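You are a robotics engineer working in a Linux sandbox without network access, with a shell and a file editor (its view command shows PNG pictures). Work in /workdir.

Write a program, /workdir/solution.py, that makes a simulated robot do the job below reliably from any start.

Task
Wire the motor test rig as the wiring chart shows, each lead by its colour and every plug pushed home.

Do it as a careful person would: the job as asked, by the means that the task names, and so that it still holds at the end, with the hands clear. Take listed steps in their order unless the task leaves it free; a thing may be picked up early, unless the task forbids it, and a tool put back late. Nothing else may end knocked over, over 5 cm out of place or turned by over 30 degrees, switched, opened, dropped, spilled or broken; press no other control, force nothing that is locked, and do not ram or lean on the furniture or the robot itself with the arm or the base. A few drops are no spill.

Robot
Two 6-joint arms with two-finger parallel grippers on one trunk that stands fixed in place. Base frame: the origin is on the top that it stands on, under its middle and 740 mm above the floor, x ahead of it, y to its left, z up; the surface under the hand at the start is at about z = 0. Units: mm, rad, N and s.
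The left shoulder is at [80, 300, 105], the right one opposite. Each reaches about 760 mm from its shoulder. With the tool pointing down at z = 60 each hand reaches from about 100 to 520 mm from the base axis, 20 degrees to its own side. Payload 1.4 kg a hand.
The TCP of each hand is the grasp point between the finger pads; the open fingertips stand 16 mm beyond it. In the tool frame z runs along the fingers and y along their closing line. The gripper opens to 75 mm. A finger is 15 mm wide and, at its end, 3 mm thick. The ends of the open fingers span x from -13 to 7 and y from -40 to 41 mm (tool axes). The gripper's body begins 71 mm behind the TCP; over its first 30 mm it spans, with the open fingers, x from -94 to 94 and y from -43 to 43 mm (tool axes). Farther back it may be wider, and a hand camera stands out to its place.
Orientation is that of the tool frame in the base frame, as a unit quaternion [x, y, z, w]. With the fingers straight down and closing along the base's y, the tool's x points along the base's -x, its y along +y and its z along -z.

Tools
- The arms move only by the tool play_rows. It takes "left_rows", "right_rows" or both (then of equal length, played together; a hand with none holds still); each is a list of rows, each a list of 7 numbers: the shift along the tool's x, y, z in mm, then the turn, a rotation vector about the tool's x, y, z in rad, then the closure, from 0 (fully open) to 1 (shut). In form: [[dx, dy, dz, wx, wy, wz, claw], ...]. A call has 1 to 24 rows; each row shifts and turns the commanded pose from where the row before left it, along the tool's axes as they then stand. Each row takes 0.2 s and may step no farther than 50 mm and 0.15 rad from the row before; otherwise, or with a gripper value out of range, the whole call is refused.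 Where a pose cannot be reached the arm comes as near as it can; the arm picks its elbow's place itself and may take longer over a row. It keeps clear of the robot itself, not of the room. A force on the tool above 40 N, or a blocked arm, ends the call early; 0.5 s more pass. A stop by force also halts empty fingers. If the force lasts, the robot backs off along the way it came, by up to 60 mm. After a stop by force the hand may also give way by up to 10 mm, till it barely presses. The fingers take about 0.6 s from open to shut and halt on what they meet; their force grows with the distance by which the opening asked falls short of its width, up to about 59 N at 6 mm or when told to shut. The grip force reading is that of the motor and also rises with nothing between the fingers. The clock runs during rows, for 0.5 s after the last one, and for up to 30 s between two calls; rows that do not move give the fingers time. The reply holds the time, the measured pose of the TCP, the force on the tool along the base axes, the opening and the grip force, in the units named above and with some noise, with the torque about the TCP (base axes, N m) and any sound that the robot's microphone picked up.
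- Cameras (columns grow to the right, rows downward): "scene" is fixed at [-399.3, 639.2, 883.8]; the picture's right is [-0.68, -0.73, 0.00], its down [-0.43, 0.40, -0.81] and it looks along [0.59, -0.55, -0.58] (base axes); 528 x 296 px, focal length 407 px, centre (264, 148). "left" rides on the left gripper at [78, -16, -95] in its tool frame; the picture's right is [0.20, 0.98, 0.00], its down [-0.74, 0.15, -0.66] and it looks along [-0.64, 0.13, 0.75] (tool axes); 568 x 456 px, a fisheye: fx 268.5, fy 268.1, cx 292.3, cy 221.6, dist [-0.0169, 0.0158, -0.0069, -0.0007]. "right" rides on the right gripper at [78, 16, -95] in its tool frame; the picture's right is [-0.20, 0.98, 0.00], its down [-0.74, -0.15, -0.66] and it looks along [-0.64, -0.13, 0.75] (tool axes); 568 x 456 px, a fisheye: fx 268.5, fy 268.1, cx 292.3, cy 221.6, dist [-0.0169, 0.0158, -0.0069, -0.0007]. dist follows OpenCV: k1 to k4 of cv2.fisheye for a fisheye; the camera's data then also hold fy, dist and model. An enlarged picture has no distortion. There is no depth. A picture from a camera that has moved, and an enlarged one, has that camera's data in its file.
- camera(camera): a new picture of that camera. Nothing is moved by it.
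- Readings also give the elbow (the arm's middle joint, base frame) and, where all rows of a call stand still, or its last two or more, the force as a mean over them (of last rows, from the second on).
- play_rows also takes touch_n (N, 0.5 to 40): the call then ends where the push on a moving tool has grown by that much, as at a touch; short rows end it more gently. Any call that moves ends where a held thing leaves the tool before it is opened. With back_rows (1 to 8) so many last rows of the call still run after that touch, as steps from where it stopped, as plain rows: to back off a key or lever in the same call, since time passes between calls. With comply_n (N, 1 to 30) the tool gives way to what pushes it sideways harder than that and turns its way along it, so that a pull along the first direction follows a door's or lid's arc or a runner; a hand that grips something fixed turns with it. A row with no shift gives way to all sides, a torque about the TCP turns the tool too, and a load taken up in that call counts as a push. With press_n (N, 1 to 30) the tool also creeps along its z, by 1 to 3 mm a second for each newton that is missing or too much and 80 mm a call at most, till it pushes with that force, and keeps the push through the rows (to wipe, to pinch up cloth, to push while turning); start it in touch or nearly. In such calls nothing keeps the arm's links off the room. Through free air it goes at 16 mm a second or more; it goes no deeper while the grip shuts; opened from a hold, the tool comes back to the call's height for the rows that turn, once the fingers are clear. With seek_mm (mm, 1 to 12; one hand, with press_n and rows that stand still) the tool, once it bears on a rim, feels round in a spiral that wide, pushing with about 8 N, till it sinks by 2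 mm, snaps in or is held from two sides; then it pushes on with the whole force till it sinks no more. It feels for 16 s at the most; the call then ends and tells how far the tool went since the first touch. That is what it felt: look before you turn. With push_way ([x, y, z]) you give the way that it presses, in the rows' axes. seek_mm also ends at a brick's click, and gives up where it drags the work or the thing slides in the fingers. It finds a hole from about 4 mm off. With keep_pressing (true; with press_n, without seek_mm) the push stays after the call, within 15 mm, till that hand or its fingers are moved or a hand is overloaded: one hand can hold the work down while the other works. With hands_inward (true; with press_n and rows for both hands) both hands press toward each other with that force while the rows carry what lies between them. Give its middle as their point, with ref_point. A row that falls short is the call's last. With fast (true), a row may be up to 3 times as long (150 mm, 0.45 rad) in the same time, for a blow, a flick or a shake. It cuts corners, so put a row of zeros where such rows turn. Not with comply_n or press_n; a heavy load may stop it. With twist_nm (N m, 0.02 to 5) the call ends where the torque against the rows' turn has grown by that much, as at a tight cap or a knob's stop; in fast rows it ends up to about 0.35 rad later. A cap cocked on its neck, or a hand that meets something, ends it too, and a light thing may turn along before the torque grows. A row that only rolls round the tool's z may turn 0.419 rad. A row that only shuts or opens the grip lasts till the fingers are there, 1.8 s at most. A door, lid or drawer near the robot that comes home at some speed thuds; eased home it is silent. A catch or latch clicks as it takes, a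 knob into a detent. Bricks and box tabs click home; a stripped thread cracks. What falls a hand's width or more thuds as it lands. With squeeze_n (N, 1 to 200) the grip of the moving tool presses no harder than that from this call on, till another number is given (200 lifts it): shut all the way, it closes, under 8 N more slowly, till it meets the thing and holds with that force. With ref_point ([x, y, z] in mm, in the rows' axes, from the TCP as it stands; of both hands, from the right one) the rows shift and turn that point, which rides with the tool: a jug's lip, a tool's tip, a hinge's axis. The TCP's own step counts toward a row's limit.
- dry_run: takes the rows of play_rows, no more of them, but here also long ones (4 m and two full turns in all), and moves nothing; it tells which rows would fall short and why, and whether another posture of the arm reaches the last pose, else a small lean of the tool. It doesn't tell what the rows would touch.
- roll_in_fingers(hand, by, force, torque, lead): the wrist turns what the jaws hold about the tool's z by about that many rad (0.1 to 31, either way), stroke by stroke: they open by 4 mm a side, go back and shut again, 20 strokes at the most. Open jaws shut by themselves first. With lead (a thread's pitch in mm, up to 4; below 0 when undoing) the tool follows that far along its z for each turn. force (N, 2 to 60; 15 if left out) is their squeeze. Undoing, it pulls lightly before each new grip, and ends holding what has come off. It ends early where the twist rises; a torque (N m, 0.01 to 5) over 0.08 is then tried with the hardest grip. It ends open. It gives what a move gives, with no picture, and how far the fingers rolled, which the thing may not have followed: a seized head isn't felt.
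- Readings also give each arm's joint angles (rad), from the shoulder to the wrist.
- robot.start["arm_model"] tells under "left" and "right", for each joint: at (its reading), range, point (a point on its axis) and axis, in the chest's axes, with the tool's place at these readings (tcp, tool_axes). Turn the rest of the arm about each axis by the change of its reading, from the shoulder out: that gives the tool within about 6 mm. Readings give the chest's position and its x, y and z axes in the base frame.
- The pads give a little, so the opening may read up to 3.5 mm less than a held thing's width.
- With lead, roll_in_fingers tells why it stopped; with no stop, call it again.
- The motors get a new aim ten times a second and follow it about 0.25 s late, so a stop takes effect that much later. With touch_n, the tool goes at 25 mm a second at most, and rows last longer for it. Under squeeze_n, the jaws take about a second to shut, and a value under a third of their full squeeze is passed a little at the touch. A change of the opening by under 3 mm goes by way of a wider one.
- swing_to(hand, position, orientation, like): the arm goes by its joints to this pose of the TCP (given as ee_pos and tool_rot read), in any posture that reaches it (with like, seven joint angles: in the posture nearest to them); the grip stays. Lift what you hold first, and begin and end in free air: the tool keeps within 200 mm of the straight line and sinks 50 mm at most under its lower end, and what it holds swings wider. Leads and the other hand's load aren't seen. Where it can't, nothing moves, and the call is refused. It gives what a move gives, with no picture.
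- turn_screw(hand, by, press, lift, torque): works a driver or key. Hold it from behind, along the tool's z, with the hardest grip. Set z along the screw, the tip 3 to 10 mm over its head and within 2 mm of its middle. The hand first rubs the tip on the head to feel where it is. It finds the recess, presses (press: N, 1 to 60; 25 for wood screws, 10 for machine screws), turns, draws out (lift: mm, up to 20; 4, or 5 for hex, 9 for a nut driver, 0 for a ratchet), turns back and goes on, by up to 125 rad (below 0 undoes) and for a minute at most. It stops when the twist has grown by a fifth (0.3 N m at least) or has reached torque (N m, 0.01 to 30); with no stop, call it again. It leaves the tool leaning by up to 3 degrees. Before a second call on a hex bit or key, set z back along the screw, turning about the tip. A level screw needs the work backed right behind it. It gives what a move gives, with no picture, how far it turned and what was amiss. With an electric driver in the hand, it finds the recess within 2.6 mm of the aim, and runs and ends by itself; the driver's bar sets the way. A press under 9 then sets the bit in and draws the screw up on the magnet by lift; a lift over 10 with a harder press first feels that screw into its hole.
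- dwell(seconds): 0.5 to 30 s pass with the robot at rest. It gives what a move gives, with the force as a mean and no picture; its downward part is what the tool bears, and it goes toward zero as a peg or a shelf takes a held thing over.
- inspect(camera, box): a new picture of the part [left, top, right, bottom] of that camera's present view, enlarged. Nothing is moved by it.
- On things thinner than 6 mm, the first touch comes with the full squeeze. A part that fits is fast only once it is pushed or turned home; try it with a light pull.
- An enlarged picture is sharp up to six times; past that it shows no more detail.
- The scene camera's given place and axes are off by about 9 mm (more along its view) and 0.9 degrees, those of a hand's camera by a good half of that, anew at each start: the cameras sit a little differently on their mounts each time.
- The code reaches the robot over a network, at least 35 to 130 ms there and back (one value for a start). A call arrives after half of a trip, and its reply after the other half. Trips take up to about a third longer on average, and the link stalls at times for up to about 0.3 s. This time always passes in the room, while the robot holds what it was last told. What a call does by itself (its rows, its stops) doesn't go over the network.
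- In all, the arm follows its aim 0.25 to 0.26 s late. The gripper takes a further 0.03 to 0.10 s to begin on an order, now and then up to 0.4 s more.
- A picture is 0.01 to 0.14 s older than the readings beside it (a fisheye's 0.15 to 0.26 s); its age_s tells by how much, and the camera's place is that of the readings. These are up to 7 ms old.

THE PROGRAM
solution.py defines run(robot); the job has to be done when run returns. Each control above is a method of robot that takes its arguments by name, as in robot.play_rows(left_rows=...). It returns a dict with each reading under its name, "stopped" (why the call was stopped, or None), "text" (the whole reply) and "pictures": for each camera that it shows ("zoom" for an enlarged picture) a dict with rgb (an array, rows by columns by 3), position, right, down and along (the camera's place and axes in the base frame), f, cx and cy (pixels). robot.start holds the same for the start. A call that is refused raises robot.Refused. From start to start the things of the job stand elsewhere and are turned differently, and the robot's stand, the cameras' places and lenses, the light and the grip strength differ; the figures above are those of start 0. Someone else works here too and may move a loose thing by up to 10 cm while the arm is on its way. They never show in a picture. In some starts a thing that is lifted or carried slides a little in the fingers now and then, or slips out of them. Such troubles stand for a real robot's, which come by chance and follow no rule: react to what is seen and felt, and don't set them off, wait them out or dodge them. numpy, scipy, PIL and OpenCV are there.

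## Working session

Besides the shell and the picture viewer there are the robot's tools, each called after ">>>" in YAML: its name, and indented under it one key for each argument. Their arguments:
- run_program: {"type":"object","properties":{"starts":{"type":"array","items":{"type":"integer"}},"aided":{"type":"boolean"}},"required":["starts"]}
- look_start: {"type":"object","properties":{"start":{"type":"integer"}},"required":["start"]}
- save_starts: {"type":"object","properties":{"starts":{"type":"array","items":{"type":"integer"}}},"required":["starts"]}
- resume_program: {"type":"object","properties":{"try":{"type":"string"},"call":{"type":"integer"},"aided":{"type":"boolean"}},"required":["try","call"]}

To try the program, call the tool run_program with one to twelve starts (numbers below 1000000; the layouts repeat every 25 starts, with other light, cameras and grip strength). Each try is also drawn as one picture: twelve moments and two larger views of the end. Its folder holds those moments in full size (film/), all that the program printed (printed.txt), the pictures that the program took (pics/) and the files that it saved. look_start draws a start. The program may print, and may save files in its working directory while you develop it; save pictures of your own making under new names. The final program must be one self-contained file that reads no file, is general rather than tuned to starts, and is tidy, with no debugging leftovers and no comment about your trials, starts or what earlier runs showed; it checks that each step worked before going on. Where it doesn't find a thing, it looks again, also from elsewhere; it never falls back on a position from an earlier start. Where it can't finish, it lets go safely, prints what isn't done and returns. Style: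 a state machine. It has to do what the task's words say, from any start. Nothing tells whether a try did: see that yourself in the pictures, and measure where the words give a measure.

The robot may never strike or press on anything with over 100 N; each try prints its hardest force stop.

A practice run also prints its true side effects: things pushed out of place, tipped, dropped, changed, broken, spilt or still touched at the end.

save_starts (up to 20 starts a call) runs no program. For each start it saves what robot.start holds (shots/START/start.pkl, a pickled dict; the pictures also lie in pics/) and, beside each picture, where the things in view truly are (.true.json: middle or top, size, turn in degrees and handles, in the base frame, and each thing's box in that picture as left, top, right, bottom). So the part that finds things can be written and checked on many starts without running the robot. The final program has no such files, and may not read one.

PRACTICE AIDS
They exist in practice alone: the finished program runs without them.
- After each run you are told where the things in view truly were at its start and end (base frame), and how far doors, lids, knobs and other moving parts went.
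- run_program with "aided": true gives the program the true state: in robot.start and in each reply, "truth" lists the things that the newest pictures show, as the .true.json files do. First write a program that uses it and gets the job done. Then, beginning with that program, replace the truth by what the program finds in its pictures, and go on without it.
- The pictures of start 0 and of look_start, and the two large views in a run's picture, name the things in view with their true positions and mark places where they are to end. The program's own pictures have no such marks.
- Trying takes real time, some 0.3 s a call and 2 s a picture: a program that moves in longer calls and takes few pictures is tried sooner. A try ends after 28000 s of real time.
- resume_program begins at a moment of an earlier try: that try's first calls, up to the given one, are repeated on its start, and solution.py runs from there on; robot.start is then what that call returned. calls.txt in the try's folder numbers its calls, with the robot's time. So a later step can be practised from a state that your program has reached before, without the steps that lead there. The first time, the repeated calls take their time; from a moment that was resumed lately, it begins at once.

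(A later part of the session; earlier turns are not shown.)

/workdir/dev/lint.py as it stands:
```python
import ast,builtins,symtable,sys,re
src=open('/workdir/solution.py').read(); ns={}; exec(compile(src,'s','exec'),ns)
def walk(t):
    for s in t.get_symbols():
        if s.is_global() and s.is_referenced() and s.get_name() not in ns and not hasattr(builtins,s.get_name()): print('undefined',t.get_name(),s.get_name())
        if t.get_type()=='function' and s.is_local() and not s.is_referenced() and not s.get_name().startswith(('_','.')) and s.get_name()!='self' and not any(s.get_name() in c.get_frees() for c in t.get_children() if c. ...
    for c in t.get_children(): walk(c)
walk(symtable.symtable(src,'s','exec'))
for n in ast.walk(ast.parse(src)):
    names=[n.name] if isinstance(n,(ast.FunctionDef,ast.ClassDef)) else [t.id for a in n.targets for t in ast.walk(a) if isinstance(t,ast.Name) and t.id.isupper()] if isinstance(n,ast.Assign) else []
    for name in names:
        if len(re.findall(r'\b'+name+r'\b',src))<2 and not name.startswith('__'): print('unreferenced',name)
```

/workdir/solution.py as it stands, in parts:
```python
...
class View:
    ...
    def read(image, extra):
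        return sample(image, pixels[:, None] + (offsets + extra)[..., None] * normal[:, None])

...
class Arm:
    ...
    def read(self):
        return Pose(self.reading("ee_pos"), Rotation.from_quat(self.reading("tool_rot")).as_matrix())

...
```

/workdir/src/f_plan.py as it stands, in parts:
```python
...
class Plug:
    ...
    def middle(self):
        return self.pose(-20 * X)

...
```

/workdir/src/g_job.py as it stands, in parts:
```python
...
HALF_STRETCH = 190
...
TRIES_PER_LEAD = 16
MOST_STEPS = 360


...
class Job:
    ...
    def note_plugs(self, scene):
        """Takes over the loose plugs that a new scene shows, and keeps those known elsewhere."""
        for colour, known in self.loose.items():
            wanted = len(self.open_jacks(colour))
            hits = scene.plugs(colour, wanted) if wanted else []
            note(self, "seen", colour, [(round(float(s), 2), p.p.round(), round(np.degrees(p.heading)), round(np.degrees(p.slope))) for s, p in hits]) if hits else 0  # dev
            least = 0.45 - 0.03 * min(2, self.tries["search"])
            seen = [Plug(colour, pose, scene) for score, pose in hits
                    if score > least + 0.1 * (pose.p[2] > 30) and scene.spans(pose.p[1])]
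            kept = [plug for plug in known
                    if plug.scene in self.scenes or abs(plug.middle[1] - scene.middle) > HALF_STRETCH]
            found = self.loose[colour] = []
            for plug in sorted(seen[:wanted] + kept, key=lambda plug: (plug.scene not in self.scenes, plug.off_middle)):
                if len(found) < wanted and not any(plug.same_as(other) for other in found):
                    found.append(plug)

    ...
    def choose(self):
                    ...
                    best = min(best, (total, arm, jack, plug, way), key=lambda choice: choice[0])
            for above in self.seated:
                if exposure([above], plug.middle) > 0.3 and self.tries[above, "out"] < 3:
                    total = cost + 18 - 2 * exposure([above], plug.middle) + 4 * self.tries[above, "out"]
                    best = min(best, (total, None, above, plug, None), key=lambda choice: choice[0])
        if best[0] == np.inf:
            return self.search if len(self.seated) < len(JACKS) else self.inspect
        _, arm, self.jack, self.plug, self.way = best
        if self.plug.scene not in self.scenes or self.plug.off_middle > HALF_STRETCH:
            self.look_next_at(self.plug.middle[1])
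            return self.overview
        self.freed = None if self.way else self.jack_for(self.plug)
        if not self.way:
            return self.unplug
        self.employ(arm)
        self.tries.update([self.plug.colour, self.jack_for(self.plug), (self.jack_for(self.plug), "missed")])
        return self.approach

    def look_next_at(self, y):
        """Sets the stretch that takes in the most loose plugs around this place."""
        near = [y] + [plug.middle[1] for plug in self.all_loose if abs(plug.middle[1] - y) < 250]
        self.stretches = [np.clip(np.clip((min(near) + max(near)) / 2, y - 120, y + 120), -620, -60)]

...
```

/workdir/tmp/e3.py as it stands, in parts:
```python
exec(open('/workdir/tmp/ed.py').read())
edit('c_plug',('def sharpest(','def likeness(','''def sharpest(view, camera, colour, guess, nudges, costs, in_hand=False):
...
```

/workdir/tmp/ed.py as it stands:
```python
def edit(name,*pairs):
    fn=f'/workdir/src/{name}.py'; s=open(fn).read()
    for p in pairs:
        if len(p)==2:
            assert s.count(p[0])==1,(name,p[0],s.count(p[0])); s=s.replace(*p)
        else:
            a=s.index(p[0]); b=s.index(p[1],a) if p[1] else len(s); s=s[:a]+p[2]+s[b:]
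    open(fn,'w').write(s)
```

```bash
cd /workdir; cat src/c_plug.py
```

```text
# ---------------------------------------------------------------- the plugs

TINTS = {  # (log R/G, log B/G) of each lead, less that of the table
    "red": (0.85, 0.17), "orange": (0.37, -0.45), "yellow": (-0.03, -0.8),
    "green": (-0.75, -0.25), "blue": (-0.6, 0.83), "black": (-0.17, 0.28),
}


class Shape:
    """A kind of plug.  Its frame sits in the body's front face, x along the pin, z up."""

    def __init__(self, section, body, pin, boot):
        self.body, self.pin, self.boot = body, pin, boot
        self.half = np.max(section)
        corners = np.c_[np.zeros(len(section)), section[np.argsort(np.arctan2(*section.T))]]
        sides = zip(corners, np.roll(corners, 1, 0))
        self.rim = np.vstack([np.linspace(a, b, int(np.linalg.norm(b - a) / 0.6), False) for a, b in sides])
        circle = np.array([(np.cos(a), np.sin(a)) for a in np.arange(12) * np.pi / 6])
        self.parts = [np.array([(x, y, z) for x, ring in rings for y, z in ring]) for rings in (
            [(0, section), (-body, section)],
            [(-body, 4.0 * circle), (-body - boot, 3.0 * circle)],
            [(-body - boot, 2.2 * circle), (-body - boot - 30, 6 * circle)])]


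def section(half, flat):
    return np.array([(a * y, b * z) for y, z in ((half, flat), (flat, half)) for a in (-1, 1) for b in (-1, 1)])


BANANA = Shape(section(5.5, 2.28), body=25.8, pin=14.0, boot=10.0)
BLADE = Shape(section(6.0, 5.2), body=24.7, pin=7.0, boot=10.0)


def shape_of(colour):
    return BLADE if colour == "orange" else BANANA


def tint_of(rgb):
    """Log R/G, log B/G and log brightness."""
    level = np.log(rgb + 8)
    return np.stack([level[..., 0] - level[..., 1], level[..., 2] - level[..., 1], level.mean(-1)], -1)


def table_tint(view):
    """The tint of the bare table in front of the rig, or None if too little of it shows."""
    xs, ys = np.meshgrid(np.arange(-260, -15, 6.0), view.camera.p[1] + np.arange(-150, 150, 6.0))
    points = view.camera.inv()(np.c_[xs.ravel(), ys.ravel(), np.zeros(xs.size)])
    tints = tint_of(sample(view.image, view.pixel(points))[view.shows(points)])
    tints = tints[(tints[:, 0] > 0) & (tints[:, 0] < 0.45) & (tints[:, 1] < -0.05) & (tints[:, 1] > -0.6)]
    return np.median(tints, 0) if len(tints) > 60 else None


def find_colours(view, table):
    """Marks in a picture where each lead's colour shows.  table is the tint of the bare table."""
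    tint = tint_of(view.image) - table
    hue, level = tint[..., :2], tint[..., 2]
    names = [name for name in TINTS if name != "black"]
    share = hue @ unit([TINTS[name] for name in names]).T.astype(np.float32)
    vivid = (view.image / np.exp([table[0], 0, table[1]]).astype(np.float32)).std(2)
    inner = vivid > 0.5 * cv2.dilate(vivid, np.ones((5, 5)))
    masks = {name: (share.argmax(-1) == k) & (share[..., k] > (0.5 if name == "blue" else 0.4) * np.hypot(*TINTS[name]))
             for k, name in enumerate(names)}
    for name in ("orange", "yellow"):
        masks[name] &= inner
    masks["orange"] = cv2.morphologyEx(masks["orange"].astype(np.uint8), cv2.MORPH_OPEN, np.ones((2, 2)), anchor=(0, 0)) > 0
    grey, window = view.image.mean(2), np.ones((5, 5))
    darkest, lightest = cv2.erode(grey, window), cv2.dilate(grey, window)
    fringe = cv2.dilate((masks["blue"] | masks["green"]).astype(np.uint8), window) > 0
    fringe |= (grey > 0.5 * (darkest + lightest) + 3) & (level > -0.55)
    thin = cv2.morphologyEx(level, cv2.MORPH_BLACKHAT, np.ones((7, 7))) > 0.35
    thin &= cv2.dilate(sum(masks.values()).astype(np.uint8), np.ones((9, 9))) == 0
    masks["black"] = ((np.linalg.norm(hue - TINTS["black"], axis=-1) < 0.22) | thin) & (level < -0.25) & ~fringe
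    view.masks = {name: cv2.GaussianBlur(mask.astype(np.float32), (0, 0), 0.6) * view.clear for name, mask in masks.items()}
    view.covered = np.minimum(1, sum(view.masks.values()) + 1 - view.clear)
    view.bare = ((np.linalg.norm(hue, axis=-1) < 0.14) & (level > -0.5)).astype(np.float32)


def lying(x, y, heading, shape):
    return Pose([x, y, shape.half], turn(heading * Z))


def outline(shape, eye):
    """Points on the plug's outline as seen from eye (plug frame): place, outward normal, tangent."""
    axes = np.linalg.svd(-(eye + shape.body / 2 * X)[None])[2]

    def flat(points):
        seen = (points - eye) @ axes.T
        return (seen[:, 1:] / np.abs(seen[:, :1]) * 100).astype(np.float32)

    hulls = [part[cv2.convexHull(flat(part), returnPoints=False)[:, 0]] for part in shape.parts]
    rims, rows = [flat(hull) for hull in hulls], []
    for k, hull in enumerate(hulls[:2]):
        for a, b in zip(hull, np.roll(hull, -1, 0)):
            tangent = unit(b - a)
            normal = unit(np.cross(tangent, a - eye))
            normal *= np.sign(normal @ (a - hull.mean(0)))
            count = int(np.linalg.norm(np.cross(b - a, unit(a - eye))) / 0.9)
            for t in (np.arange(count) + 1) / (count + 1):
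                point = a + t * (b - a)
                beside = flat((point + 0.8 * normal)[None])[0].tolist()
                if all(cv2.pointPolygonTest(rim, beside, False) < 0 for j, rim in enumerate(rims) if j != k):
                    rows.append((point, normal, tangent))
    return np.reshape(rows, (-1, 3, 3)).transpose(1, 0, 2)


def match_outline(view, colour, in_camera, reach):
    """Looks up to reach mm to either side of each outline point for the end of the plug's colour."""
    points, normals, tangents = outline(shape_of(colour), in_camera.inv().p)
    pixels, normal, scale = view.across(in_camera(points), normals @ in_camera.R.T, tangents @ in_camera.R.T)
    offsets = (reach * scale + 2)[:, None] * np.linspace(-1, 1, 61)
    lines = pixels[:, None] + offsets[..., None] * normal[:, None]
    level, clear = sample(view.masks[colour], lines), sample(view.hidden(colour), lines) < 0.2
    falls = (level[:, :-1] >= 0.5) & (level[:, 1:] < 0.5) & clear[:, :-1] & clear[:, 1:]
    row, best = np.arange(len(points)), np.where(falls, np.abs(offsets[:, 1:]), np.inf).argmin(1)
    between = (level[row, best] - 0.5) / np.maximum(level[row, best] - level[row, best + 1], 1e-6)
    found = pixels + (offsets[row, best] + between * (offsets[:, 1] - offsets[:, 0]))[:, None] * normal
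    good = falls.any(1)
    return points[good], found[good], normal[good], scale[good], int(clear[:, 30].sum())


def fit_plug(sights, colour, guess, sigma, reaches=(4, 2.5, 1.5, 1.0)):
    """Fits a plug to pictures, each with its camera's pose.  sigma tells how far (plug axes) it may be from the guess.

    Gives the pose, the share of the outline in view that fits, and the number of points that do.
    """
    nudge, prior = np.zeros(6), np.diag(1 / np.square(sigma))

    def placed(d=0):
        return guess * Pose().nudged(nudge + d)

    for reach in reaches:
        matches = [match_outline(view, colour, camera.inv() * placed(), reach) for view, camera in sights]

        def misses(d):
            return np.concatenate([((view.pixel((camera.inv() * placed(d))(points)) - found) * normal).sum(1) / scale
                                   for (view, camera), (points, found, normal, scale, _) in zip(sights, matches)])

        miss, J = jacobian(misses, POSE_STEPS)
        doubt = np.hypot(0.25, 0.5 / np.concatenate([match[3] for match in matches]))
        step = np.zeros(6)
        for slack in np.geomspace(reach, reach / 4, 6):
            weights = 1 / (1 + (miss + J @ step) ** 2 / (doubt ** 2 + slack ** 2)) ** 2 / (1.5 * doubt) ** 2
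            step = np.linalg.solve(J.T @ (weights[:, None] * J) + prior, -J.T @ (weights * miss) - prior @ nudge)
        nudge = nudge + step
    fitting = int((np.abs(miss + J @ step) < 2 * doubt).sum())
    return placed(), fitting / max(1, sum(match[4] for match in matches)), fitting


def sharpest(view, camera, colour, guess, nudges, costs, in_hand=False):
    """Which nudge (plug axes) lays the rims of a plug's body best on edges of the picture, and how well, from 0 to 1."""
    shape, shade, scores = shape_of(colour), np.log(view.image + 10), 0
    in_camera, turns = camera.inv() * guess, Rotation.from_rotvec(nudges[:, 3:]).as_matrix()
    others = (sum(view.masks[name] for name in TINTS if name not in (colour, "black")) > 0.5).astype(np.uint8)
    others = cv2.dilate(cv2.morphologyEx(others, cv2.MORPH_OPEN, np.ones((7, 7))), np.ones((9, 9))).astype(np.float32)
    up = shape.rim @ unit(in_camera.inv().p * (0, 1, 1))
    aside = np.sqrt(np.maximum(0, (shape.rim ** 2).sum(1) - up ** 2))
    upper, lower = up > 3.5, (up < -2.5) & (aside > 2.8)
    for x, chosen in ((0, upper), (-shape.body, upper), (-shape.body, lower)):
        rims = ((size * shape.rim[chosen] + x * X) @ turns.transpose(0, 2, 1) + nudges[:, None, :3] for size in (1, 1.1))
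        on, beyond = (view.pixel(in_camera(rim)) for rim in rims)
        step = unit(beyond - on) * 0.3 * view.focal[0] / np.linalg.norm(in_camera(x * X))
        contrast = np.tanh(np.linalg.norm(sample(shade, on + step) - sample(shade, on - step), axis=2) / 0.3)
        if x:
            contrast *= np.maximum(*(sample(view.masks[colour], on + k * step) for k in (-3, 3)))
            contrast *= 1 - (in_hand and chosen is lower) * 0.6 * sample(view.masks[colour], on + 3 * step)
            contrast += in_hand * (0.4 - contrast) * sample(others, on - step)  # the edges of other leads tell nothing
        else:
            contrast *= 1 - np.maximum(*(sample(view.bare, on - k * step) for k in (2.5, 6)))
            contrast *= 1 - in_hand * 0.45 * (1 - sample(view.bare, on + 3 * step))  # the table shows beyond its front
        shown = sample(view.clear, on + step) * sample(view.clear, on - step)
        scores = scores + (shown * contrast).sum(1) / (shown.sum(1) + 1) / 3
    best = np.argmax(scores - costs)
    return nudges[best], scores[best]


def likeness(views, colour, middles, axes):
    """How much the pictures look like a plug whose body has each of these middles and axes, from 0 to 1."""
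    shape = shape_of(colour)
    end, side = shape.body / 2, shape.half
    groups = [[(a, b) for a in np.linspace(3 - end, end - 3, 5) for b in (1.8 - side, 0, side - 1.8)],
              [(a, b) for a in np.linspace(3 - end, end - 3, 4) for b in (-side - 3, side + 3)],
              [(a, b) for a in (0, 3) for b in (-3.5, -1.5, 1.5, 3.5)],
              [(-end - a, 0) for a in (6, 9, 12, 15)],
              [(-end - a, b) for a in (12, 16) for b in (-5.5, 5.5)]]
    offsets, ends = np.concatenate(groups), np.cumsum([len(group) for group in groups])
    total, weight = 0, 0.1
    for view in views:
        sight = unit(middles - view.camera.p)
        sideways = np.cross(axes, sight)
        overhang = side * np.abs((sight * axes).sum(1)) / np.maximum(np.linalg.norm(sideways, axis=1), 0.3)
        along = np.tile(offsets[:, 0], (len(middles), 1))
        along[:, ends[1]:ends[2]] += end + 2.5 + overhang[:, None]
        points = middles[:, None] + along[..., None] * axes[:, None] + offsets[:, 1, None] * unit(sideways)[:, None]
        index = view.index(points)
        own = view.masks[colour][index]
        shown = 1 - view.covered[index] + own
        body, _, _, boot, _ = (part.mean(1) for part in np.split(np.minimum(1, own + 1 - shown), ends[:-1], axis=1))
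        _, flank, front, _, waist = (part.mean(1) for part in np.split(own, ends[:-1], axis=1))
        seen = shown[:, :ends[0]].mean(1) ** 2 * ~backdrop(view, middles, colour)
        total = total + seen * body * (1 - flank) * (1 - front) * (0.4 + 0.6 * boot) * (1 - 0.6 * waist)
        weight = weight + seen
    return total / weight


def backdrop(view, points, colour):
    """Whether the rig, where it shows behind these points, has this colour itself."""
    eye = view.camera.p
    behind = eye + (points - eye) * (-eye[0] / np.maximum(points[:, :1] - eye[0], 1e-3))
    alike = np.full(len(points), colour == "black")
    for first, last, _, paint in BOXES:
        alike |= (paint == colour) & (first - 40 < -behind[:, 1]) & (-behind[:, 1] < last + 40)
    return alike & (behind[:, 2] > -3)


def settle(views, colour, guess):
    """A plug's pose from pictures and the share of its outline that fits.  One that nearly lies flat is taken to."""
    shape, sights = shape_of(colour), [(view, view.camera) for view in views]
    plug, share, _ = fit_plug(sights, colour, guess, [3, 3, 3, 0.01, 0.15, 0.2], (3.5, 2, 1.2))
    if plug(-shape.body / 2 * X)[2] < shape.half + 2 and abs(plug.slope) < 0.14:
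        flat = lying(*plug.p[:2], plug.heading, shape)
        plug, share, _ = fit_plug(sights, colour, flat, [2, 2, 0.1, 0.01, 0.01, 0.1], (2, 1.2))
    return plug, share


class Scene:
    """Where the leads are in space: the cells that no picture shows bare and two show in a lead's colour."""

    CELL, BARE = 2.5, 64
    AXES = np.array([turn(heading * Z) @ turn(-slope * Y) @ X for heading in np.arange(36) * np.pi / 18
                     for slope in np.radians([0, -14, 14, -30, 30, -50, 50])])

    def __init__(self, views, low, high):
        self.views, self.clouds, self.middle = views, {}, (low[1] + high[1]) / 2
        pictures = []
        for view in views:
            masks = (cv2.dilate((view.masks[name] > 0.4).astype(np.uint8), np.ones((3, 3))) for name in TINTS)
            code = sum(mask << k for k, mask in enumerate(masks))
            pictures.append((np.where(code, code, self.BARE) * view.clear).astype(np.uint8))
        layers = []
        for z in np.arange(low[2], high[2], self.CELL):
            cells = np.mgrid[low[0]:high[0]:self.CELL, low[1]:high[1]:self.CELL, z:z + 1].reshape(3, -1).T
            for view, picture in zip(views, pictures):
                cells = cells[picture[view.index(cells)] != self.BARE]
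            layers.append(cells)
        cells = np.vstack(layers)
        codes = np.array([picture[view.index(cells)] for view, picture in zip(views, pictures)])
        for k, colour in enumerate(TINTS):
            votes = (codes >> k & 1).astype(bool)
            cloud, votes = cells[votes.sum(0) > 1], votes[:, votes.sum(0) > 1]
            merit, needed = (40.0 * votes.sum(0) - cloud[:, 2] + 100).astype(np.float32), np.zeros(len(cloud), bool)
            for view, vote in zip(views, votes):  # a cell counts if it is the likeliest cause of some pixel
                best, index = np.zeros(view.clear.shape, np.float32), view.index(cloud)
                np.maximum.at(best, index, merit * vote)
                vote &= ~backdrop(view, cloud, colour)
                needed |= vote & (merit > cv2.dilate(best, np.ones((3, 3)))[index] - 11)
            self.clouds[colour] = cloud[needed & (votes.sum(0) > 1) & (cloud[:, 0] < -6) & (cloud[:, 1] < TRAY_EDGE)]

    def spans(self, y):
        return np.abs(y - self.middle) < 270

    def taken(self, points):
        """How surely some lead is at each of these points: no picture may show it bare."""
        return np.min([view.covered[view.index(points)] for view in self.views], 0)

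    def fade(self):
        """Lets go of the pictures, but for where they show leads."""
        for view in self.views:
            view.image = view.masks = view.bare = None

    def plugs(self, colour, wanted):
        """Scores and poses of what looks like a loose plug of this colour, the best first."""
        shape, cloud, girth = shape_of(colour), self.clouds[colour], 0
        for view in self.views:
            inside = cv2.distanceTransform((view.masks[colour] > 0.5).astype(np.uint8), cv2.DIST_L2, 3)
            width = inside[view.index(cloud)] * np.linalg.norm(cloud - view.camera.p, axis=1) / view.focal[0]
            girth = np.maximum(girth, width * ~backdrop(view, cloud, colour))
        middles = cloud[(girth > 4) & (girth < 11) & ((cloud[:, 0] < -45) | (cloud[:, 2] < 30))]
        if not len(middles):
            return []
        stout, middles = cKDTree(cloud[girth > 3]), middles[::len(middles) // 350 + 1]
        middles, axes = np.repeat(middles, len(self.AXES), 0), np.tile(self.AXES, (len(middles), 1))
        for reach in (-7, 7):
            within = stout.query(middles + reach * axes, distance_upper_bound=2.5)[0] < np.inf
            middles, axes = middles[within], axes[within]
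        parts = np.array_split(np.arange(len(middles)), len(middles) // 2000 + 1)
        scores = np.concatenate([likeness(self.views, colour, middles[part], axes[part]) for part in parts])
        scores, found = scores * (1 - 0.15 * np.abs(axes[:, 2])), []
        while len(found) <= wanted and scores.max(initial=0) > 0.35 and sum(score > 0.75 for score, _ in found) < wanted:
            best = scores.argmax()
            plug, share = settle(self.views, colour, pointing(middles[best] + shape.body / 2 * axes[best], axes[best]))
            turned = plug * Pose(-shape.body * X, turn(np.pi * Z))
            if len(self.trace(colour, turned, 100)) > len(self.trace(colour, plug, 100)) + 10:  # the cable marks its back
                plug, share = settle(self.views, colour, turned)
            middle = plug(-shape.body / 2 * X)
            if all(np.linalg.norm(middle - other(-shape.body / 2 * X)) > 9 for _, other in found):
                score = max(scores[best], *likeness(self.views, colour, middle[None], plug.R.T[:1]))
                found.append((score * (0.5 + 0.5 * share), plug))
            scores[np.linalg.norm(middles - middles[best], axis=1) < 6] = 0
            scores[(np.abs(plug.inv()(middles) + shape.body / 2 * X) < (shape.body, shape.half + 3, 14)).all(1)] = 0
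        return sorted(found, key=lambda hit: -hit[0])

    def trace(self, colour, plug, length):
        """Follows the cable from a plug for up to so many mm, in points 5 mm apart."""
        shape, cloud = shape_of(colour), self.clouds[colour]
        line, direction = [plug(-(shape.body + shape.boot) * X)], -plug.R[:, 0]
        while 5 * len(line) < length:
            offsets = (cloud - line[-1]) * (1, 1, 0.7)
            distance = np.linalg.norm(offsets, axis=1)
            ahead = offsets @ direction / np.maximum(distance, 1e-6)
            for reach, cone in ((13, 0.6), (26, 0.75), (48, 0.8)):
                near = (distance > 5) & (distance < reach) & (ahead > cone)
                if near.sum() > 2:
                    break
            else:
                break
            pull = np.exp((ahead[near] - 1) / 0.15) @ unit(cloud[near] - line[-1])
            direction = unit(0.25 * direction + unit(pull))
            line.append(line[-1] + 5 * direction)
        return np.array(line)
```

```bash
cd /workdir; python3 - <<'E'
exec(open('/workdir/tmp/ed.py').read())
edit('g_job',
("""        if self.plug.scene not in self.scenes or self.plug.off_middle > HALF_STRETCH:
            self.look_next_at(self.plug.middle[1])
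            return self.overview
""","""        at_edge = self.plug.off_middle > HALF_STRETCH and len(self.scenes) < 5  # a look from nearer may not show it
        if self.plug.scene not in self.scenes or at_edge:
            self.look_next_at(self.plug.middle[1])
            return self.overview if len(self.scenes) < MOST_SCENES else self.search
"""),
("MOST_STEPS = 360\n","MOST_SCENES = 8\nMOST_STEPS = 360\n"),
("0.45 - 0.03 * min(2, self.tries[\"search\"])","0.45 - 0.03 * min(4, self.tries[\"search\"])"))
E
./build.sh final; awk 'length>124' solution.py; diff old/solution_final_v30.py solution.py; grep -n "note(\|# dev\|open(" solution.py; python3 dev/lint.py 2>&1 | tail -8; sed -n 268,283p src/g_job.py; grep -n "class Plug" -A28 src/f_plan.py
```

```text
1372a1373
> MOST_SCENES = 8
1495c1496
<             least = 0.45 - 0.03 * min(2, self.tries["search"])
---
>             least = 0.45 - 0.03 * min(4, self.tries["search"])
1672c1673,1674
<         if self.plug.scene not in self.scenes or self.plug.off_middle > HALF_STRETCH:
---
>         at_edge = self.plug.off_middle > HALF_STRETCH and len(self.scenes) < 5  # a look from nearer may not show it
>         if self.plug.scene not in self.scenes or at_edge:
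1674c1676
<             return self.overview
---
>             return self.overview if len(self.scenes) < MOST_SCENES else self.search
unused look covers
unused way_past seated
unused way_past over
unused distrust tool
unused taken leads
unused rest leads
unused __init__ robot
unused note_plugs least
            views += self.look()
        arm.fly(arm.read.shifted(60 * Z))
        if arm.table is not None and arm.find_fingertips(views[-3:]):
            self.lost.remove(arm)
        note(self, arm.hand, [v.fitting for v in views], arm.model.state[:3], arm.model.state[12:15])  # dev
        return self.survey if self.lost else self.overview

    def overview(self):
        """Looks at a stretch of the table from three places, and from a fourth if the fingers hid too much of it."""
        middle, shift = self.stretches[0], (self.tries["search"] % 3) * np.array([-18, 0, -12])
        self.employ_at(middle)
        self.arm.open_to(0)
        views = []
        for place, pitch in OVERVIEW:
            self.arm.hover(hand_pose(shift + place + middle * Y, 0, pitch))
            views += self.look()
30:class Plug:
31-    """A loose plug: its pose, the scene that showed it, and its cable as far as that could be followed."""
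32-
33-    def __init__(self, colour, pose, scene):
34-        self.colour, self.shape, self.pose, self.scene = colour, shape_of(colour), pose, scene
35-        self.line = scene.trace(colour, pose, CABLE_LENGTH[colour] / 2)
36-
37-    @property
38-    def middle(self):
39-        return self.pose(-20 * X)
40-
41-    @property
42-    def off_middle(self):
43-        """How far to the side of its scene it lies."""
44-        return abs(self.middle[1] - self.scene.middle)
45-
46-    def same_as(self, other):
47-        return np.linalg.norm(self.middle - other.middle) <= (11 if self.scene is other.scene else 20)
48-
49-
50-def seated_pose(jack, roll=0.0):
51-    return Pose(jack_point(jack), turn(np.radians(roll) * X))
52-
53-
54-def staged_pose(arm, held, jack, roll):
55-    """Where a plug is held, with the hand as upright as the arm allows, to be looked at against the bare table."""
56-    for pitch, back in ((8, 90), (14, 102), (20, 115), (30, 60)):
57-        tilt = np.arctan2(held.R[2, 0], -held.R[2, 2]) - np.radians(pitch)
58-        pose = Pose(jack_point(jack) + (-back, 0, 14), turn(tilt * Y) @ turn(np.radians(roll) * X))
```

```bash
cd /workdir; cp solution.py old/solution_final_v31.py; cp -r src old/src_v31
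```

```text
(no output)
```

>>> run_program:
  starts: [208,217,218,219,220,221,222,223,224,225,226,227]

```text
start 208: the program ran to its end; ended at 1126 s after 846 calls; force stops 1, the hardest at 46 N; side effects: none; picture: runs/030_start208/film.png
truly, at the start (base frame, mm): red lead middle [224.0, 123.0, 3.0]; red plug middle [347.0, 102.0, 6.0], turned -115.0 degrees; red plug middle [321.0, 47.0, 6.0], turned -115.0 degrees; black lead middle [253.0, 200.0, 3.0]; black plug middle [377.0, 203.0, 6.0], turned -101.0 degrees; black plug middle [365.0, 144.0, 6.0], turned -101.0 degrees; orange lead middle [294.0, -60.0, 3.0]; orange plug middle [381.0, -30.0, 6.0], turned -90.0 degrees; orange plug middle [380.0, -90.0, 6.0], turned -90.0 degrees; yellow lead middle [289.0, -435.0, 3.0]; yellow plug middle [382.0, -368.0, 6.0], turned -70.0 degrees; yellow plug middle [403.0, -425.0, 6.0], turned -70.0 degrees; blue lead middle [292.0, -186.0, 3.0]; blue plug middle [400.0, -133.0, 6.0], turned -79.0 degrees; blue plug middle [409.0, -193.0, 6.0], turned -78.0 degrees; green lead middle [205.0, -235.0, 4.0]
truly, at the end (base frame, mm): red lead middle [340.0, 57.0, 24.0]; red plug middle [434.0, 195.0, 46.0], turned -90.0 degrees; red plug middle [434.0, -71.0, 46.0], turned -90.0 degrees; black lead middle [339.0, 29.0, 24.0]; black plug middle [433.0, 155.0, 46.0], turned -90.0 degrees; black plug middle [434.0, -111.0, 46.0], turned -90.0 degrees; orange lead middle [350.0, 20.0, 25.0]; orange plug middle [430.0, 68.0, 46.0], turned -90.0 degrees; orange plug middle [430.0, -23.0, 46.0], turned -90.0 degrees; yellow lead middle [342.0, -289.0, 28.0]; yellow plug middle [434.0, -177.0, 46.0], turned -89.0 degrees; yellow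 plug middle [434.0, -375.0, 46.0], turned -91.0 degrees; blue lead middle [336.0, -333.0, 28.0]; blue plug middle [434.0, -218.0, 46.0], turned -88.0 degrees; blue plug middle [434.0, -455.0, 46.0], turned -91.0 degrees; green lead middle [311.0, -217.0, 18.0]
Not done: the red plug in supply + was not seen to be home.
Not done: the red plug in controller + was not seen to be home.
Not done: the black plug in supply - was not seen to be home.
Not done: the black plug in controller - was not seen to be home.
Not done: the orange plug in tester OUT was not seen to be home.
Not done: the orange plug in controller IN was not seen to be home.
Not done: the yellow plug in controller A was not seen to be home.
Not done: the yellow plug in motor 1 was not seen to be home.
Not done: the blue plug in controller B was not seen to be home.
Not done: the blue plug in motor 3 was not seen to be home.
Not done: the green plug in controller C was not seen to be home.
Not done: the green lead is not in motor 2.

start 217: the program ran to its end; ended at 861 s after 661 calls; force stops 0; side effects: none; picture: runs/030_start217/film.png
truly, at the start (base frame, mm): red lead middle [200.0, 134.0, 3.0]; red plug middle [323.0, 114.0, 6.0], turned -113.0 degrees; red plug middle [299.0, 59.0, 6.0], turned -113.0 degrees; black lead middle [251.0, 294.0, 3.0]; black plug middle [373.0, 273.0, 6.0], turned -114.0 degrees; black plug middle [349.0, 218.0, 6.0], turned -114.0 degrees; orange lead middle [310.0, -29.0, 3.0]; orange plug middle [377.0, 34.0, 6.0], turned -66.0 degrees; orange plug middle [401.0, -21.0, 6.0], turned -66.0 degrees; yellow lead middle [302.0, -366.0, 3.0]; yellow plug middle [417.0, -367.0, 6.0], turned -106.0 degrees; yellow plug middle [401.0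, -425.0, 6.0], turned -106.0 degrees; blue lead middle [299.0, -121.0, 3.0]; blue plug middle [413.0, -87.0, 6.0], turned -88.0 degrees; blue plug middle [415.0, -147.0, 6.0], turned -88.0 degrees; green lead middle [219.0, -182.0, 3.0]
truly, at the end (base frame, mm): red lead middle [338.0, 112.0, 23.0]; red plug middle [434.0, 245.0, 46.0], turned -90.0 degrees; red plug middle [434.0, -21.0, 46.0], turned -90.0 degrees; black lead middle [339.0, 74.0, 22.0]; black plug middle [434.0, 205.0, 46.0], turned -90.0 degrees; black plug middle [434.0, -61.0, 46.0], turned -90.0 degrees; orange lead middle [350.0, 61.0, 26.0]; orange plug middle [430.0, 117.0, 46.0], turned -90.0 degrees; orange plug middle [430.0, 27.0, 46.0], turned -90.0 degrees; yellow lead middle [348.0, -253.0, 29.0]; yellow plug middle [434.0, -127.0, 46.0], turned -89.0 degrees; yellow plug middle [434.0, -325.0, 46.0], turned -89.0 degrees; blue lead middle [338.0, -290.0, 25.0]; blue plug middle [434.0, -167.0, 46.0], turned -90.0 degrees; blue plug middle [434.0, -405.0, 46.0], turned -90.0 degrees; green lead middle [337.0, -285.0, 25.0]

start 218: the program ran to its end; ended at 989 s after 709 calls; force stops 1, the hardest at 40 N; side effects: none; picture: runs/030_start218/film.png
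truly, at the start (base frame, mm): red lead middle [267.0, 124.0, 3.0]; red plug middle [391.0, 133.0, 6.0], turned -100.0 degrees; red plug middle [380.0, 74.0, 6.0], turned -100.0 degrees; black lead middle [206.0, 211.0, 3.0]; black plug middle [320.0, 262.0, 6.0], turned -80.0 degrees; black plug middle [330.0, 203.0, 6.0], turned -80.0 degrees; orange lead middle [264.0, -14.0, 3.0]; orange plug middle [348.0, 14.0, 6.0], turned -90.0 degrees; orange plug middle [353.0, -44.0, 6.0], turned -95.0 degrees; yellow lead middle [262.0, -410.0, 3.0]; yellow plug middle [363.0, -355.0, 6.0], turned -77.0 degrees; yellow plug middle [377.0, -414.0, 6.0], turned -77.0 degrees; blue lead middle [248.0, -92.0, 3.0]; blue plug middle [366.0, -90.0, 6.0], turned -108.0 degrees; blue plug middle [354.0, -151.0, 6.0], turned -104.0 degrees; green lead middle [253.0, -288.0, 3.0]
truly, at the end (base frame, mm): red lead middle [339.0, 111.0, 23.0]; red plug middle [434.0, 245.0, 46.0], turned -90.0 degrees; red plug middle [434.0, -21.0, 46.0], turned -91.0 degrees; black lead middle [338.0, 67.0, 24.0]; black plug middle [434.0, 205.0, 46.0], turned -90.0 degrees; black plug middle [434.0, -61.0, 46.0], turned -91.0 degrees; orange lead middle [348.0, 79.0, 27.0]; orange plug middle [430.0, 117.0, 46.0], turned -90.0 degrees; orange plug middle [430.0, 27.0, 46.0], turned -90.0 degrees; yellow lead middle [340.0, -239.0, 23.0]; yellow plug middle [434.0, -127.0, 46.0], turned -89.0 degrees; yellow plug middle [434.0, -325.0, 46.0], turned -90.0 degrees; blue lead middle [338.0, -286.0, 24.0]; blue plug middle [434.0, -167.0, 46.0], turned -90.0 degrees; blue plug middle [434.0, -405.0, 46.0], turned -90.0 degrees; green lead middle [340.0, -277.0, 26.0]

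start 219: the program ran to its end; ended at 980 s after 736 calls; force stops 0; side effects: none; picture: runs/030_start219/film.png
truly, at the start (base frame, mm): red lead middle [173.0, 35.0, 3.0]; red plug middle [295.0, 60.0, 6.0], turned -93.0 degrees; red plug middle [292.0, 0.0, 6.0], turned -93.0 degrees; black lead middle [257.0, 105.0, 3.0]; black plug middle [381.0, 119.0, 6.0], turned -98.0 degrees; black plug middle [373.0, 60.0, 6.0], turned -98.0 degrees; orange lead middle [244.0, -67.0, 3.0]; orange plug middle [330.0, -35.0, 6.0], turned -89.0 degrees; orange plug middle [331.0, -95.0, 6.0], turned -89.0 degrees; yellow lead middle [267.0, -380.0, 3.0]; yellow plug middle [381.0, -379.0, 6.0], turned -100.0 degrees; yellow plug middle [366.0, -437.0, 6.0], turned -105.0 degrees; blue lead middle [244.0, -197.0, 3.0]; blue plug middle [344.0, -131.0, 6.0], turned -71.0 degrees; blue plug middle [363.0, -188.0, 6.0], turned -71.0 degrees; green lead middle [211.0, -252.0, 5.0]
truly, at the end (base frame, mm): red lead middle [337.0, 61.0, 23.0]; red plug middle [434.0, 195.0, 46.0], turned -90.0 degrees; red plug middle [434.0, -71.0, 46.0], turned -90.0 degrees; black lead middle [343.0, 28.0, 24.0]; black plug middle [434.0, 155.0, 46.0], turned -89.0 degrees; black plug middle [434.0, -111.0, 46.0], turned -90.0 degrees; orange lead middle [347.0, 23.0, 31.0]; orange plug middle [430.0, 68.0, 46.0], turned -90.0 degrees; orange plug middle [430.0, -23.0, 46.0], turned -90.0 degrees; yellow lead middle [340.0, -283.0, 23.0]; yellow plug middle [434.0, -177.0, 46.0], turned -90.0 degrees; yellow plug middle [434.0, -375.0, 46.0], turned -90.0 degrees; blue lead middle [338.0, -335.0, 23.0]; blue plug middle [434.0, -217.0, 46.0], turned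 -90.0 degrees; blue plug middle [434.0, -455.0, 46.0], turned -90.0 degrees; green lead middle [345.0, -338.0, 35.0]

start 220: the program ran to its end; ended at 999 s after 780 calls; force stops 0; side effects: none; picture: runs/030_start220/film.png
truly, at the start (base frame, mm): red lead middle [208.0, 38.0, 3.0]; red plug middle [331.0, 19.0, 6.0], turned -113.0 degrees; red plug middle [308.0, -36.0, 6.0], turned -113.0 degrees; black lead middle [243.0, 176.0, 3.0]; black plug middle [367.0, 191.0, 6.0], turned -97.0 degrees; black plug middle [359.0, 132.0, 6.0], turned -97.0 degrees; orange lead middle [319.0, -100.0, 3.0]; orange plug middle [410.0, -92.0, 6.0], turned -104.0 degrees; orange plug middle [396.0, -150.0, 6.0], turned -104.0 degrees; yellow lead middle [242.0, -375.0, 4.0]; yellow plug middle [348.0, -411.0, 6.0], turned -122.0 degrees; yellow plug middle [322.0, -458.0, 6.0], turned -125.0 degrees; blue lead middle [254.0, -268.0, 3.0]; blue plug middle [362.0, -215.0, 6.0], turned -78.0 degrees; blue plug middle [373.0, -274.0, 6.0], turned -78.0 degrees; green lead middle [196.0, -314.0, 4.0]
truly, at the end (base frame, mm): red lead middle [341.0, 7.0, 23.0]; red plug middle [434.0, 145.0, 46.0], turned -90.0 degrees; red plug middle [434.0, -121.0, 46.0], turned -90.0 degrees; black lead middle [341.0, -21.0, 22.0]; black plug middle [434.0, 105.0, 46.0], turned -90.0 degrees; black plug middle [434.0, -161.0, 46.0], turned -91.0 degrees; orange lead middle [347.0, -30.0, 31.0]; orange plug middle [430.0, 18.0, 46.0], turned -90.0 degrees; orange plug middle [430.0, -73.0, 46.0], turned -90.0 degrees; yellow lead middle [341.0, -330.0, 23.0]; yellow plug middle [434.0, -227.0, 46.0], turned -90.0 degrees; yellow plug middle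 [434.0, -425.0, 46.0], turned -90.0 degrees; blue lead middle [339.0, -389.0, 23.0]; blue plug middle [434.0, -267.0, 46.0], turned -89.0 degrees; blue plug middle [433.0, -505.0, 46.0], turned -90.0 degrees; green lead middle [338.0, -385.0, 24.0]

start 221: the program ran to its end; ended at 967 s after 672 calls; force stops 0; side effects: none; picture: runs/030_start221/film.png
truly, at the start (base frame, mm): red lead middle [209.0, 157.0, 3.0]; red plug middle [332.0, 134.0, 6.0], turned -115.0 degrees; red plug middle [307.0, 79.0, 6.0], turned -115.0 degrees; black lead middle [274.0, 283.0, 3.0]; black plug middle [398.0, 270.0, 6.0], turned -113.0 degrees; black plug middle [374.0, 215.0, 6.0], turned -113.0 degrees; orange lead middle [284.0, -13.0, 3.0]; orange plug middle [368.0, 22.0, 6.0], turned -86.0 degrees; orange plug middle [372.0, -38.0, 6.0], turned -86.0 degrees; yellow lead middle [259.0, -317.0, 3.0]; yellow plug middle [373.0, -330.0, 6.0], turned -112.0 degrees; yellow plug middle [350.0, -386.0, 6.0], turned -112.0 degrees; blue lead middle [252.0, -142.0, 3.0]; blue plug middle [372.0, -112.0, 6.0], turned -82.0 degrees; blue plug middle [360.0, -154.0, 6.0], turned -79.0 degrees; green lead middle [295.0, -235.0, 3.0]
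truly, at the end (base frame, mm): red lead middle [341.0, 107.0, 25.0]; red plug middle [434.0, 245.0, 46.0], turned -90.0 degrees; red plug middle [434.0, -21.0, 46.0], turned -90.0 degrees; black lead middle [339.0, 77.0, 24.0]; black plug middle [434.0, 205.0, 46.0], turned -90.0 degrees; black plug middle [434.0, -61.0, 46.0], turned -90.0 degrees; orange lead middle [349.0, 75.0, 25.0]; orange plug middle [430.0, 117.0, 46.0], turned -90.0 degrees; orange plug middle [430.0, 27.0, 46.0], turned -90.0 degrees; yellow lead middle [340.0, -237.0, 24.0]; yellow plug middle [434.0, -127.0, 46.0], turned -90.0 degrees; yellow plug middle [434.0, -325.0, 46.0], turned -90.0 degrees; blue lead middle [339.0, -285.0, 22.0]; blue plug middle [434.0, -167.0, 46.0], turned -90.0 degrees; blue plug middle [434.0, -405.0, 46.0], turned -90.0 degrees; green lead middle [341.0, -273.0, 26.0]

start 222: the program ran to its end; ended at 798 s after 607 calls; force stops 0; side effects: none; picture: runs/030_start222/film.png
truly, at the start (base frame, mm): red lead middle [257.0, 106.0, 3.0]; red plug middle [361.0, 175.0, 6.0], turned -71.0 degrees; red plug middle [381.0, 118.0, 6.0], turned -71.0 degrees; black lead middle [236.0, 296.0, 3.0]; black plug middle [360.0, 283.0, 6.0], turned -110.0 degrees; black plug middle [339.0, 227.0, 6.0], turned -110.0 degrees; orange lead middle [265.0, 12.0, 3.0]; orange plug middle [336.0, 70.0, 6.0], turned -70.0 degrees; orange plug middle [356.0, 13.0, 6.0], turned -70.0 degrees; yellow lead middle [266.0, -270.0, 3.0]; yellow plug middle [383.0, -304.0, 6.0], turned -120.0 degrees; yellow plug middle [337.0, -350.0, 6.0], turned -116.0 degrees; blue lead middle [253.0, -86.0, 3.0]; blue plug middle [359.0, -32.0, 6.0],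 turned -78.0 degrees; blue plug middle [372.0, -91.0, 6.0], turned -78.0 degrees; green lead middle [278.0, -248.0, 6.0]
truly, at the end (base frame, mm): red lead middle [339.0, 155.0, 22.0]; red plug middle [434.0, 295.0, 46.0], turned -90.0 degrees; red plug middle [434.0, 29.0, 46.0], turned -90.0 degrees; black lead middle [339.0, 128.0, 25.0]; black plug middle [434.0, 255.0, 46.0], turned -90.0 degrees; black plug middle [434.0, -11.0, 46.0], turned -90.0 degrees; orange lead middle [348.0, 122.0, 27.0]; orange plug middle [430.0, 167.0, 46.0], turned -90.0 degrees; orange plug middle [430.0, 77.0, 46.0], turned -90.0 degrees; yellow lead middle [342.0, -189.0, 25.0]; yellow plug middle [434.0, -77.0, 46.0], turned -90.0 degrees; yellow plug middle [434.0, -275.0, 46.0], turned -90.0 degrees; blue lead middle [339.0, -231.0, 22.0]; blue plug middle [434.0, -117.0, 46.0], turned -90.0 degrees; blue plug middle [434.0, -355.0, 46.0], turned -90.0 degrees; green lead middle [355.0, -237.0, 29.0]

start 223: the program ran to its end; ended at 847 s after 661 calls; force stops 0; side effects: none; picture: runs/030_start223/film.png
truly, at the start (base frame, mm): red lead middle [165.0, 142.0, 3.0]; red plug middle [289.0, 152.0, 6.0], turned -99.0 degrees; red plug middle [279.0, 93.0, 6.0], turned -99.0 degrees; black lead middle [209.0, 288.0, 3.0]; black plug middle [334.0, 290.0, 6.0], turned -103.0 degrees; black plug middle [320.0, 232.0, 6.0], turned -103.0 degrees; orange lead middle [239.0, 25.0, 4.0]; orange plug middle [329.0, 48.0, 6.0], turned -95.0 degrees; orange plug middle [321.0, -12.0, 6.0], turned -94.0 degrees; yellow lead middle [281.0, -362.0, 3.0]; yellow plug middle [365.0, -285.0, 6.0], turned -63.0 degrees; yellow plug middle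 [393.0, -338.0, 6.0], turned -63.0 degrees; blue lead middle [295.0, -14.0, 3.0]; blue plug middle [409.0, 15.0, 6.0], turned -91.0 degrees; blue plug middle [411.0, -45.0, 6.0], turned -92.0 degrees; green lead middle [311.0, -223.0, 3.0]
truly, at the end (base frame, mm): red lead middle [338.0, 161.0, 22.0]; red plug middle [434.0, 295.0, 46.0], turned -89.0 degrees; red plug middle [434.0, 29.0, 46.0], turned -90.0 degrees; black lead middle [337.0, 121.0, 25.0]; black plug middle [434.0, 255.0, 46.0], turned -90.0 degrees; black plug middle [434.0, -11.0, 46.0], turned -90.0 degrees; orange lead middle [347.0, 123.0, 29.0]; orange plug middle [430.0, 167.0, 46.0], turned -90.0 degrees; orange plug middle [430.0, 77.0, 46.0], turned -90.0 degrees; yellow lead middle [339.0, -187.0, 24.0]; yellow plug middle [434.0, -77.0, 46.0], turned -90.0 degrees; yellow plug middle [434.0, -275.0, 46.0], turned -90.0 degrees; blue lead middle [337.0, -234.0, 27.0]; blue plug middle [434.0, -117.0, 46.0], turned -90.0 degrees; blue plug middle [434.0, -355.0, 46.0], turned -90.0 degrees; green lead middle [342.0, -223.0, 22.0]

start 224: the program ran to its end; ended at 958 s after 730 calls; force stops 0; side effects: none; picture: runs/030_start224/film.png
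truly, at the start (base frame, mm): red lead middle [226.0, 26.0, 3.0]; red plug middle [349.0, 37.0, 6.0], turned -99.0 degrees; red plug middle [340.0, -22.0, 6.0], turned -99.0 degrees; black lead middle [286.0, 167.0, 3.0]; black plug middle [406.0, 201.0, 6.0], turned -88.0 degrees; black plug middle [408.0, 141.0, 6.0], turned -88.0 degrees; orange lead middle [263.0, -84.0, 3.0]; orange plug middle [355.0, -87.0, 6.0], turned -111.0 degrees; orange plug middle [333.0, -143.0, 6.0], turned -111.0 degrees; yellow lead middle [289.0, -457.0, 3.0]; yellow plug middle [403.0, -464.0, 6.0], turned -109.0 degrees; yellow plug middle [384.0, -521.0, 6.0], turned -109.0 degrees; blue lead middle [293.0, -205.0, 3.0]; blue plug middle [399.0, -153.0, 6.0], turned -80.0 degrees; blue plug middle [409.0, -212.0, 6.0], turned -80.0 degrees; green lead middle [187.0, -237.0, 3.0]
truly, at the end (base frame, mm): red lead middle [340.0, 5.0, 24.0]; red plug middle [434.0, 145.0, 46.0], turned -90.0 degrees; red plug middle [434.0, -121.0, 46.0], turned -90.0 degrees; black lead middle [338.0, -23.0, 24.0]; black plug middle [434.0, 105.0, 46.0], turned -90.0 degrees; black plug middle [434.0, -161.0, 46.0], turned -91.0 degrees; orange lead middle [347.0, -26.0, 29.0]; orange plug middle [430.0, 18.0, 46.0], turned -90.0 degrees; orange plug middle [430.0, -73.0, 46.0], turned -90.0 degrees; yellow lead middle [339.0, -335.0, 24.0]; yellow plug middle [434.0, -227.0, 46.0], turned -90.0 degrees; yellow plug middle [434.0, -425.0, 46.0], turned -90.0 degrees; blue lead middle [340.0, -375.0, 24.0]; blue plug middle [434.0, -267.0, 46.0], turned -90.0 degrees; blue plug middle [434.0, -505.0, 46.0], turned -90.0 degrees; green lead middle [337.0, -386.0, 25.0]

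start 225: the program ran to its end; ended at 996 s after 724 calls; force stops 0; side effects: none; picture: runs/030_start225/film.png
truly, at the start (base frame, mm): red lead middle [291.0, 144.0, 4.0]; red plug middle [415.0, 137.0, 6.0], turned -107.0 degrees; red plug middle [396.0, 80.0, 6.0], turned -109.0 degrees; black lead middle [224.0, 207.0, 3.0]; black plug middle [335.0, 275.0, 6.0], turned -69.0 degrees; black plug middle [341.0, 216.0, 6.0], turned -70.0 degrees; orange lead middle [252.0, -19.0, 4.0]; orange plug middle [327.0, 34.0, 6.0], turned -74.0 degrees; orange plug middle [343.0, -24.0, 6.0], turned -76.0 degrees; yellow lead middle [247.0, -370.0, 4.0]; yellow plug middle [355.0, -356.0, 6.0], turned -96.0 degrees; yellow plug middle [357.0, -408.0, 6.0], turned -98.0 degrees; blue lead middle [244.0, -95.0, 5.0]; blue plug middle [359.0, -104.0, 6.0], turned -107.0 degrees; blue plug middle [348.0, -161.0, 6.0], turned -109.0 degrees; green lead middle [260.0, -315.0, 3.0]
truly, at the end (base frame, mm): red lead middle [339.0, 113.0, 22.0]; red plug middle [434.0, 245.0, 46.0], turned -90.0 degrees; red plug middle [434.0, -21.0, 46.0], turned -90.0 degrees; black lead middle [338.0, 77.0, 24.0]; black plug middle [434.0, 205.0, 46.0], turned -90.0 degrees; black plug middle [434.0, -61.0, 46.0], turned -90.0 degrees; orange lead middle [350.0, 63.0, 25.0]; orange plug middle [430.0, 117.0, 46.0], turned -90.0 degrees; orange plug middle [430.0, 27.0, 46.0], turned -90.0 degrees; yellow lead middle [338.0, -232.0, 25.0]; yellow plug middle [434.0, -127.0, 46.0], turned -90.0 degrees; yellow plug middle [434.0, -325.0, 46.0], turned -90.0 degrees; blue lead middle [337.0, -285.0, 25.0]; blue plug middle [434.0, -167.0, 46.0], turned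 -90.0 degrees; blue plug middle [434.0, -405.0, 46.0], turned -90.0 degrees; green lead middle [340.0, -289.0, 20.0]

start 226: the program ran to its end; ended at 1529 s after 1188 calls; force stops 0; side effects: none; picture: runs/030_start226/film.png
truly, at the start (base frame, mm): red lead middle [262.0, 30.0, 4.0]; red plug middle [377.0, 59.0, 6.0], turned 108.0 degrees; red plug middle [375.0, 3.0, 6.0], turned 72.0 degrees; black lead middle [225.0, 147.0, 3.0]; black plug middle [348.0, 162.0, 6.0], turned -97.0 degrees; black plug middle [341.0, 102.0, 6.0], turned -97.0 degrees; orange lead middle [331.0, -61.0, 3.0]; orange plug middle [415.0, -90.0, 6.0], turned -131.0 degrees; orange plug middle [382.0, -141.0, 6.0], turned -128.0 degrees; yellow lead middle [310.0, -431.0, 4.0]; yellow plug middle [421.0, -405.0, 6.0], turned -92.0 degrees; yellow plug middle [421.0, -465.0, 6.0], turned -91.0 degrees; blue lead middle [242.0, -289.0, 3.0]; blue plug middle [339.0, -217.0, 6.0], turned -66.0 degrees; blue plug middle [358.0, -273.0, 6.0], turned -69.0 degrees; green lead middle [245.0, -373.0, 3.0]
truly, at the end (base frame, mm): red lead middle [361.0, 10.0, 34.0]; red plug middle [434.0, 145.0, 46.0], turned 90.0 degrees; red plug middle [434.0, -121.0, 46.0], turned 89.0 degrees; black lead middle [338.0, -28.0, 23.0]; black plug middle [434.0, 105.0, 46.0], turned -90.0 degrees; black plug middle [434.0, -161.0, 46.0], turned -90.0 degrees; orange lead middle [349.0, -32.0, 26.0]; orange plug middle [430.0, 18.0, 46.0], turned -90.0 degrees; orange plug middle [430.0, -73.0, 46.0], turned -90.0 degrees; yellow lead middle [361.0, -349.0, 39.0]; yellow plug middle [335.0, -277.0, 6.0], turned 58.0 degrees; yellow plug middle [433.0, -425.0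, 46.0], turned -91.0 degrees; blue lead middle [356.0, -374.0, 28.0]; blue plug middle [434.0, -267.0, 46.0], turned -89.0 degrees; blue plug middle [434.0, -505.0, 46.0], turned -91.0 degrees; green lead middle [365.0, -375.0, 31.0]
Not done: the red plug in supply + was not seen to be home.
Not done: the red plug in controller + was not seen to be home.
Not done: the black plug in supply - was not seen to be home.
Not done: the black plug in controller - was not seen to be home.
Not done: the orange plug in tester OUT was not seen to be home.
Not done: the orange plug in controller IN was not seen to be home.
Not done: the yellow lead is not in controller A.
Not done: the yellow plug in motor 1 was not seen to be home.
Not done: the blue plug in controller B was not seen to be home.
Not done: the blue plug in motor 3 was not seen to be home.
Not done: the green plug in controller C was not seen to be home.
Not done: the green plug in motor 2 was not seen to be home.

start 227: the program ran to its end; ended at 1168 s after 853 calls; force stops 1, the hardest at 49 N; side effects: none; picture: runs/030_start227/film.png
truly, at the start (base frame, mm): red lead middle [277.0, -16.0, 3.0]; red plug middle [400.0, 2.0, 6.0], turned -96.0 degrees; red plug middle [394.0, -58.0, 6.0], turned -96.0 degrees; black lead middle [223.0, 160.0, 3.0]; black plug middle [347.0, 175.0, 6.0], turned -97.0 degrees; black plug middle [340.0, 116.0, 6.0], turned -97.0 degrees; orange lead middle [253.0, -146.0, 4.0]; orange plug middle [336.0, -99.0, 6.0], turned -76.0 degrees; orange plug middle [339.0, -153.0, 7.0], turned -73.0 degrees; yellow lead middle [285.0, -506.0, 3.0]; yellow plug middle [384.0, -449.0, 6.0], turned -75.0 degrees; yellow plug middle [399.0, -507.0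, 6.0], turned -75.0 degrees; blue lead middle [300.0, -217.0, 4.0]; blue plug middle [417.0, -217.0, 6.0], turned -102.0 degrees; blue plug middle [406.0, -275.0, 6.0], turned -105.0 degrees; green lead middle [255.0, -333.0, 3.0]
truly, at the end (base frame, mm): red lead middle [338.0, 11.0, 23.0]; red plug middle [434.0, 145.0, 46.0], turned -90.0 degrees; red plug middle [434.0, -121.0, 46.0], turned -90.0 degrees; black lead middle [337.0, -29.0, 25.0]; black plug middle [434.0, 105.0, 46.0], turned -90.0 degrees; black plug middle [434.0, -161.0, 46.0], turned -90.0 degrees; orange lead middle [348.0, -34.0, 30.0]; orange plug middle [430.0, -73.0, 46.0], turned 90.0 degrees; orange plug middle [430.0, 18.0, 46.0], turned 90.0 degrees; yellow lead middle [338.0, -335.0, 25.0]; yellow plug middle [434.0, -227.0, 46.0], turned -90.0 degrees; yellow plug middle [434.0, -425.0, 46.0], turned -90.0 degrees; blue lead middle [339.0, -381.0, 25.0]; blue plug middle [434.0, -267.0, 46.0], turned -90.0 degrees; blue plug middle [434.0, -505.0, 46.0], turned -91.0 degrees; green lead middle [341.0, -372.0, 24.0]
```

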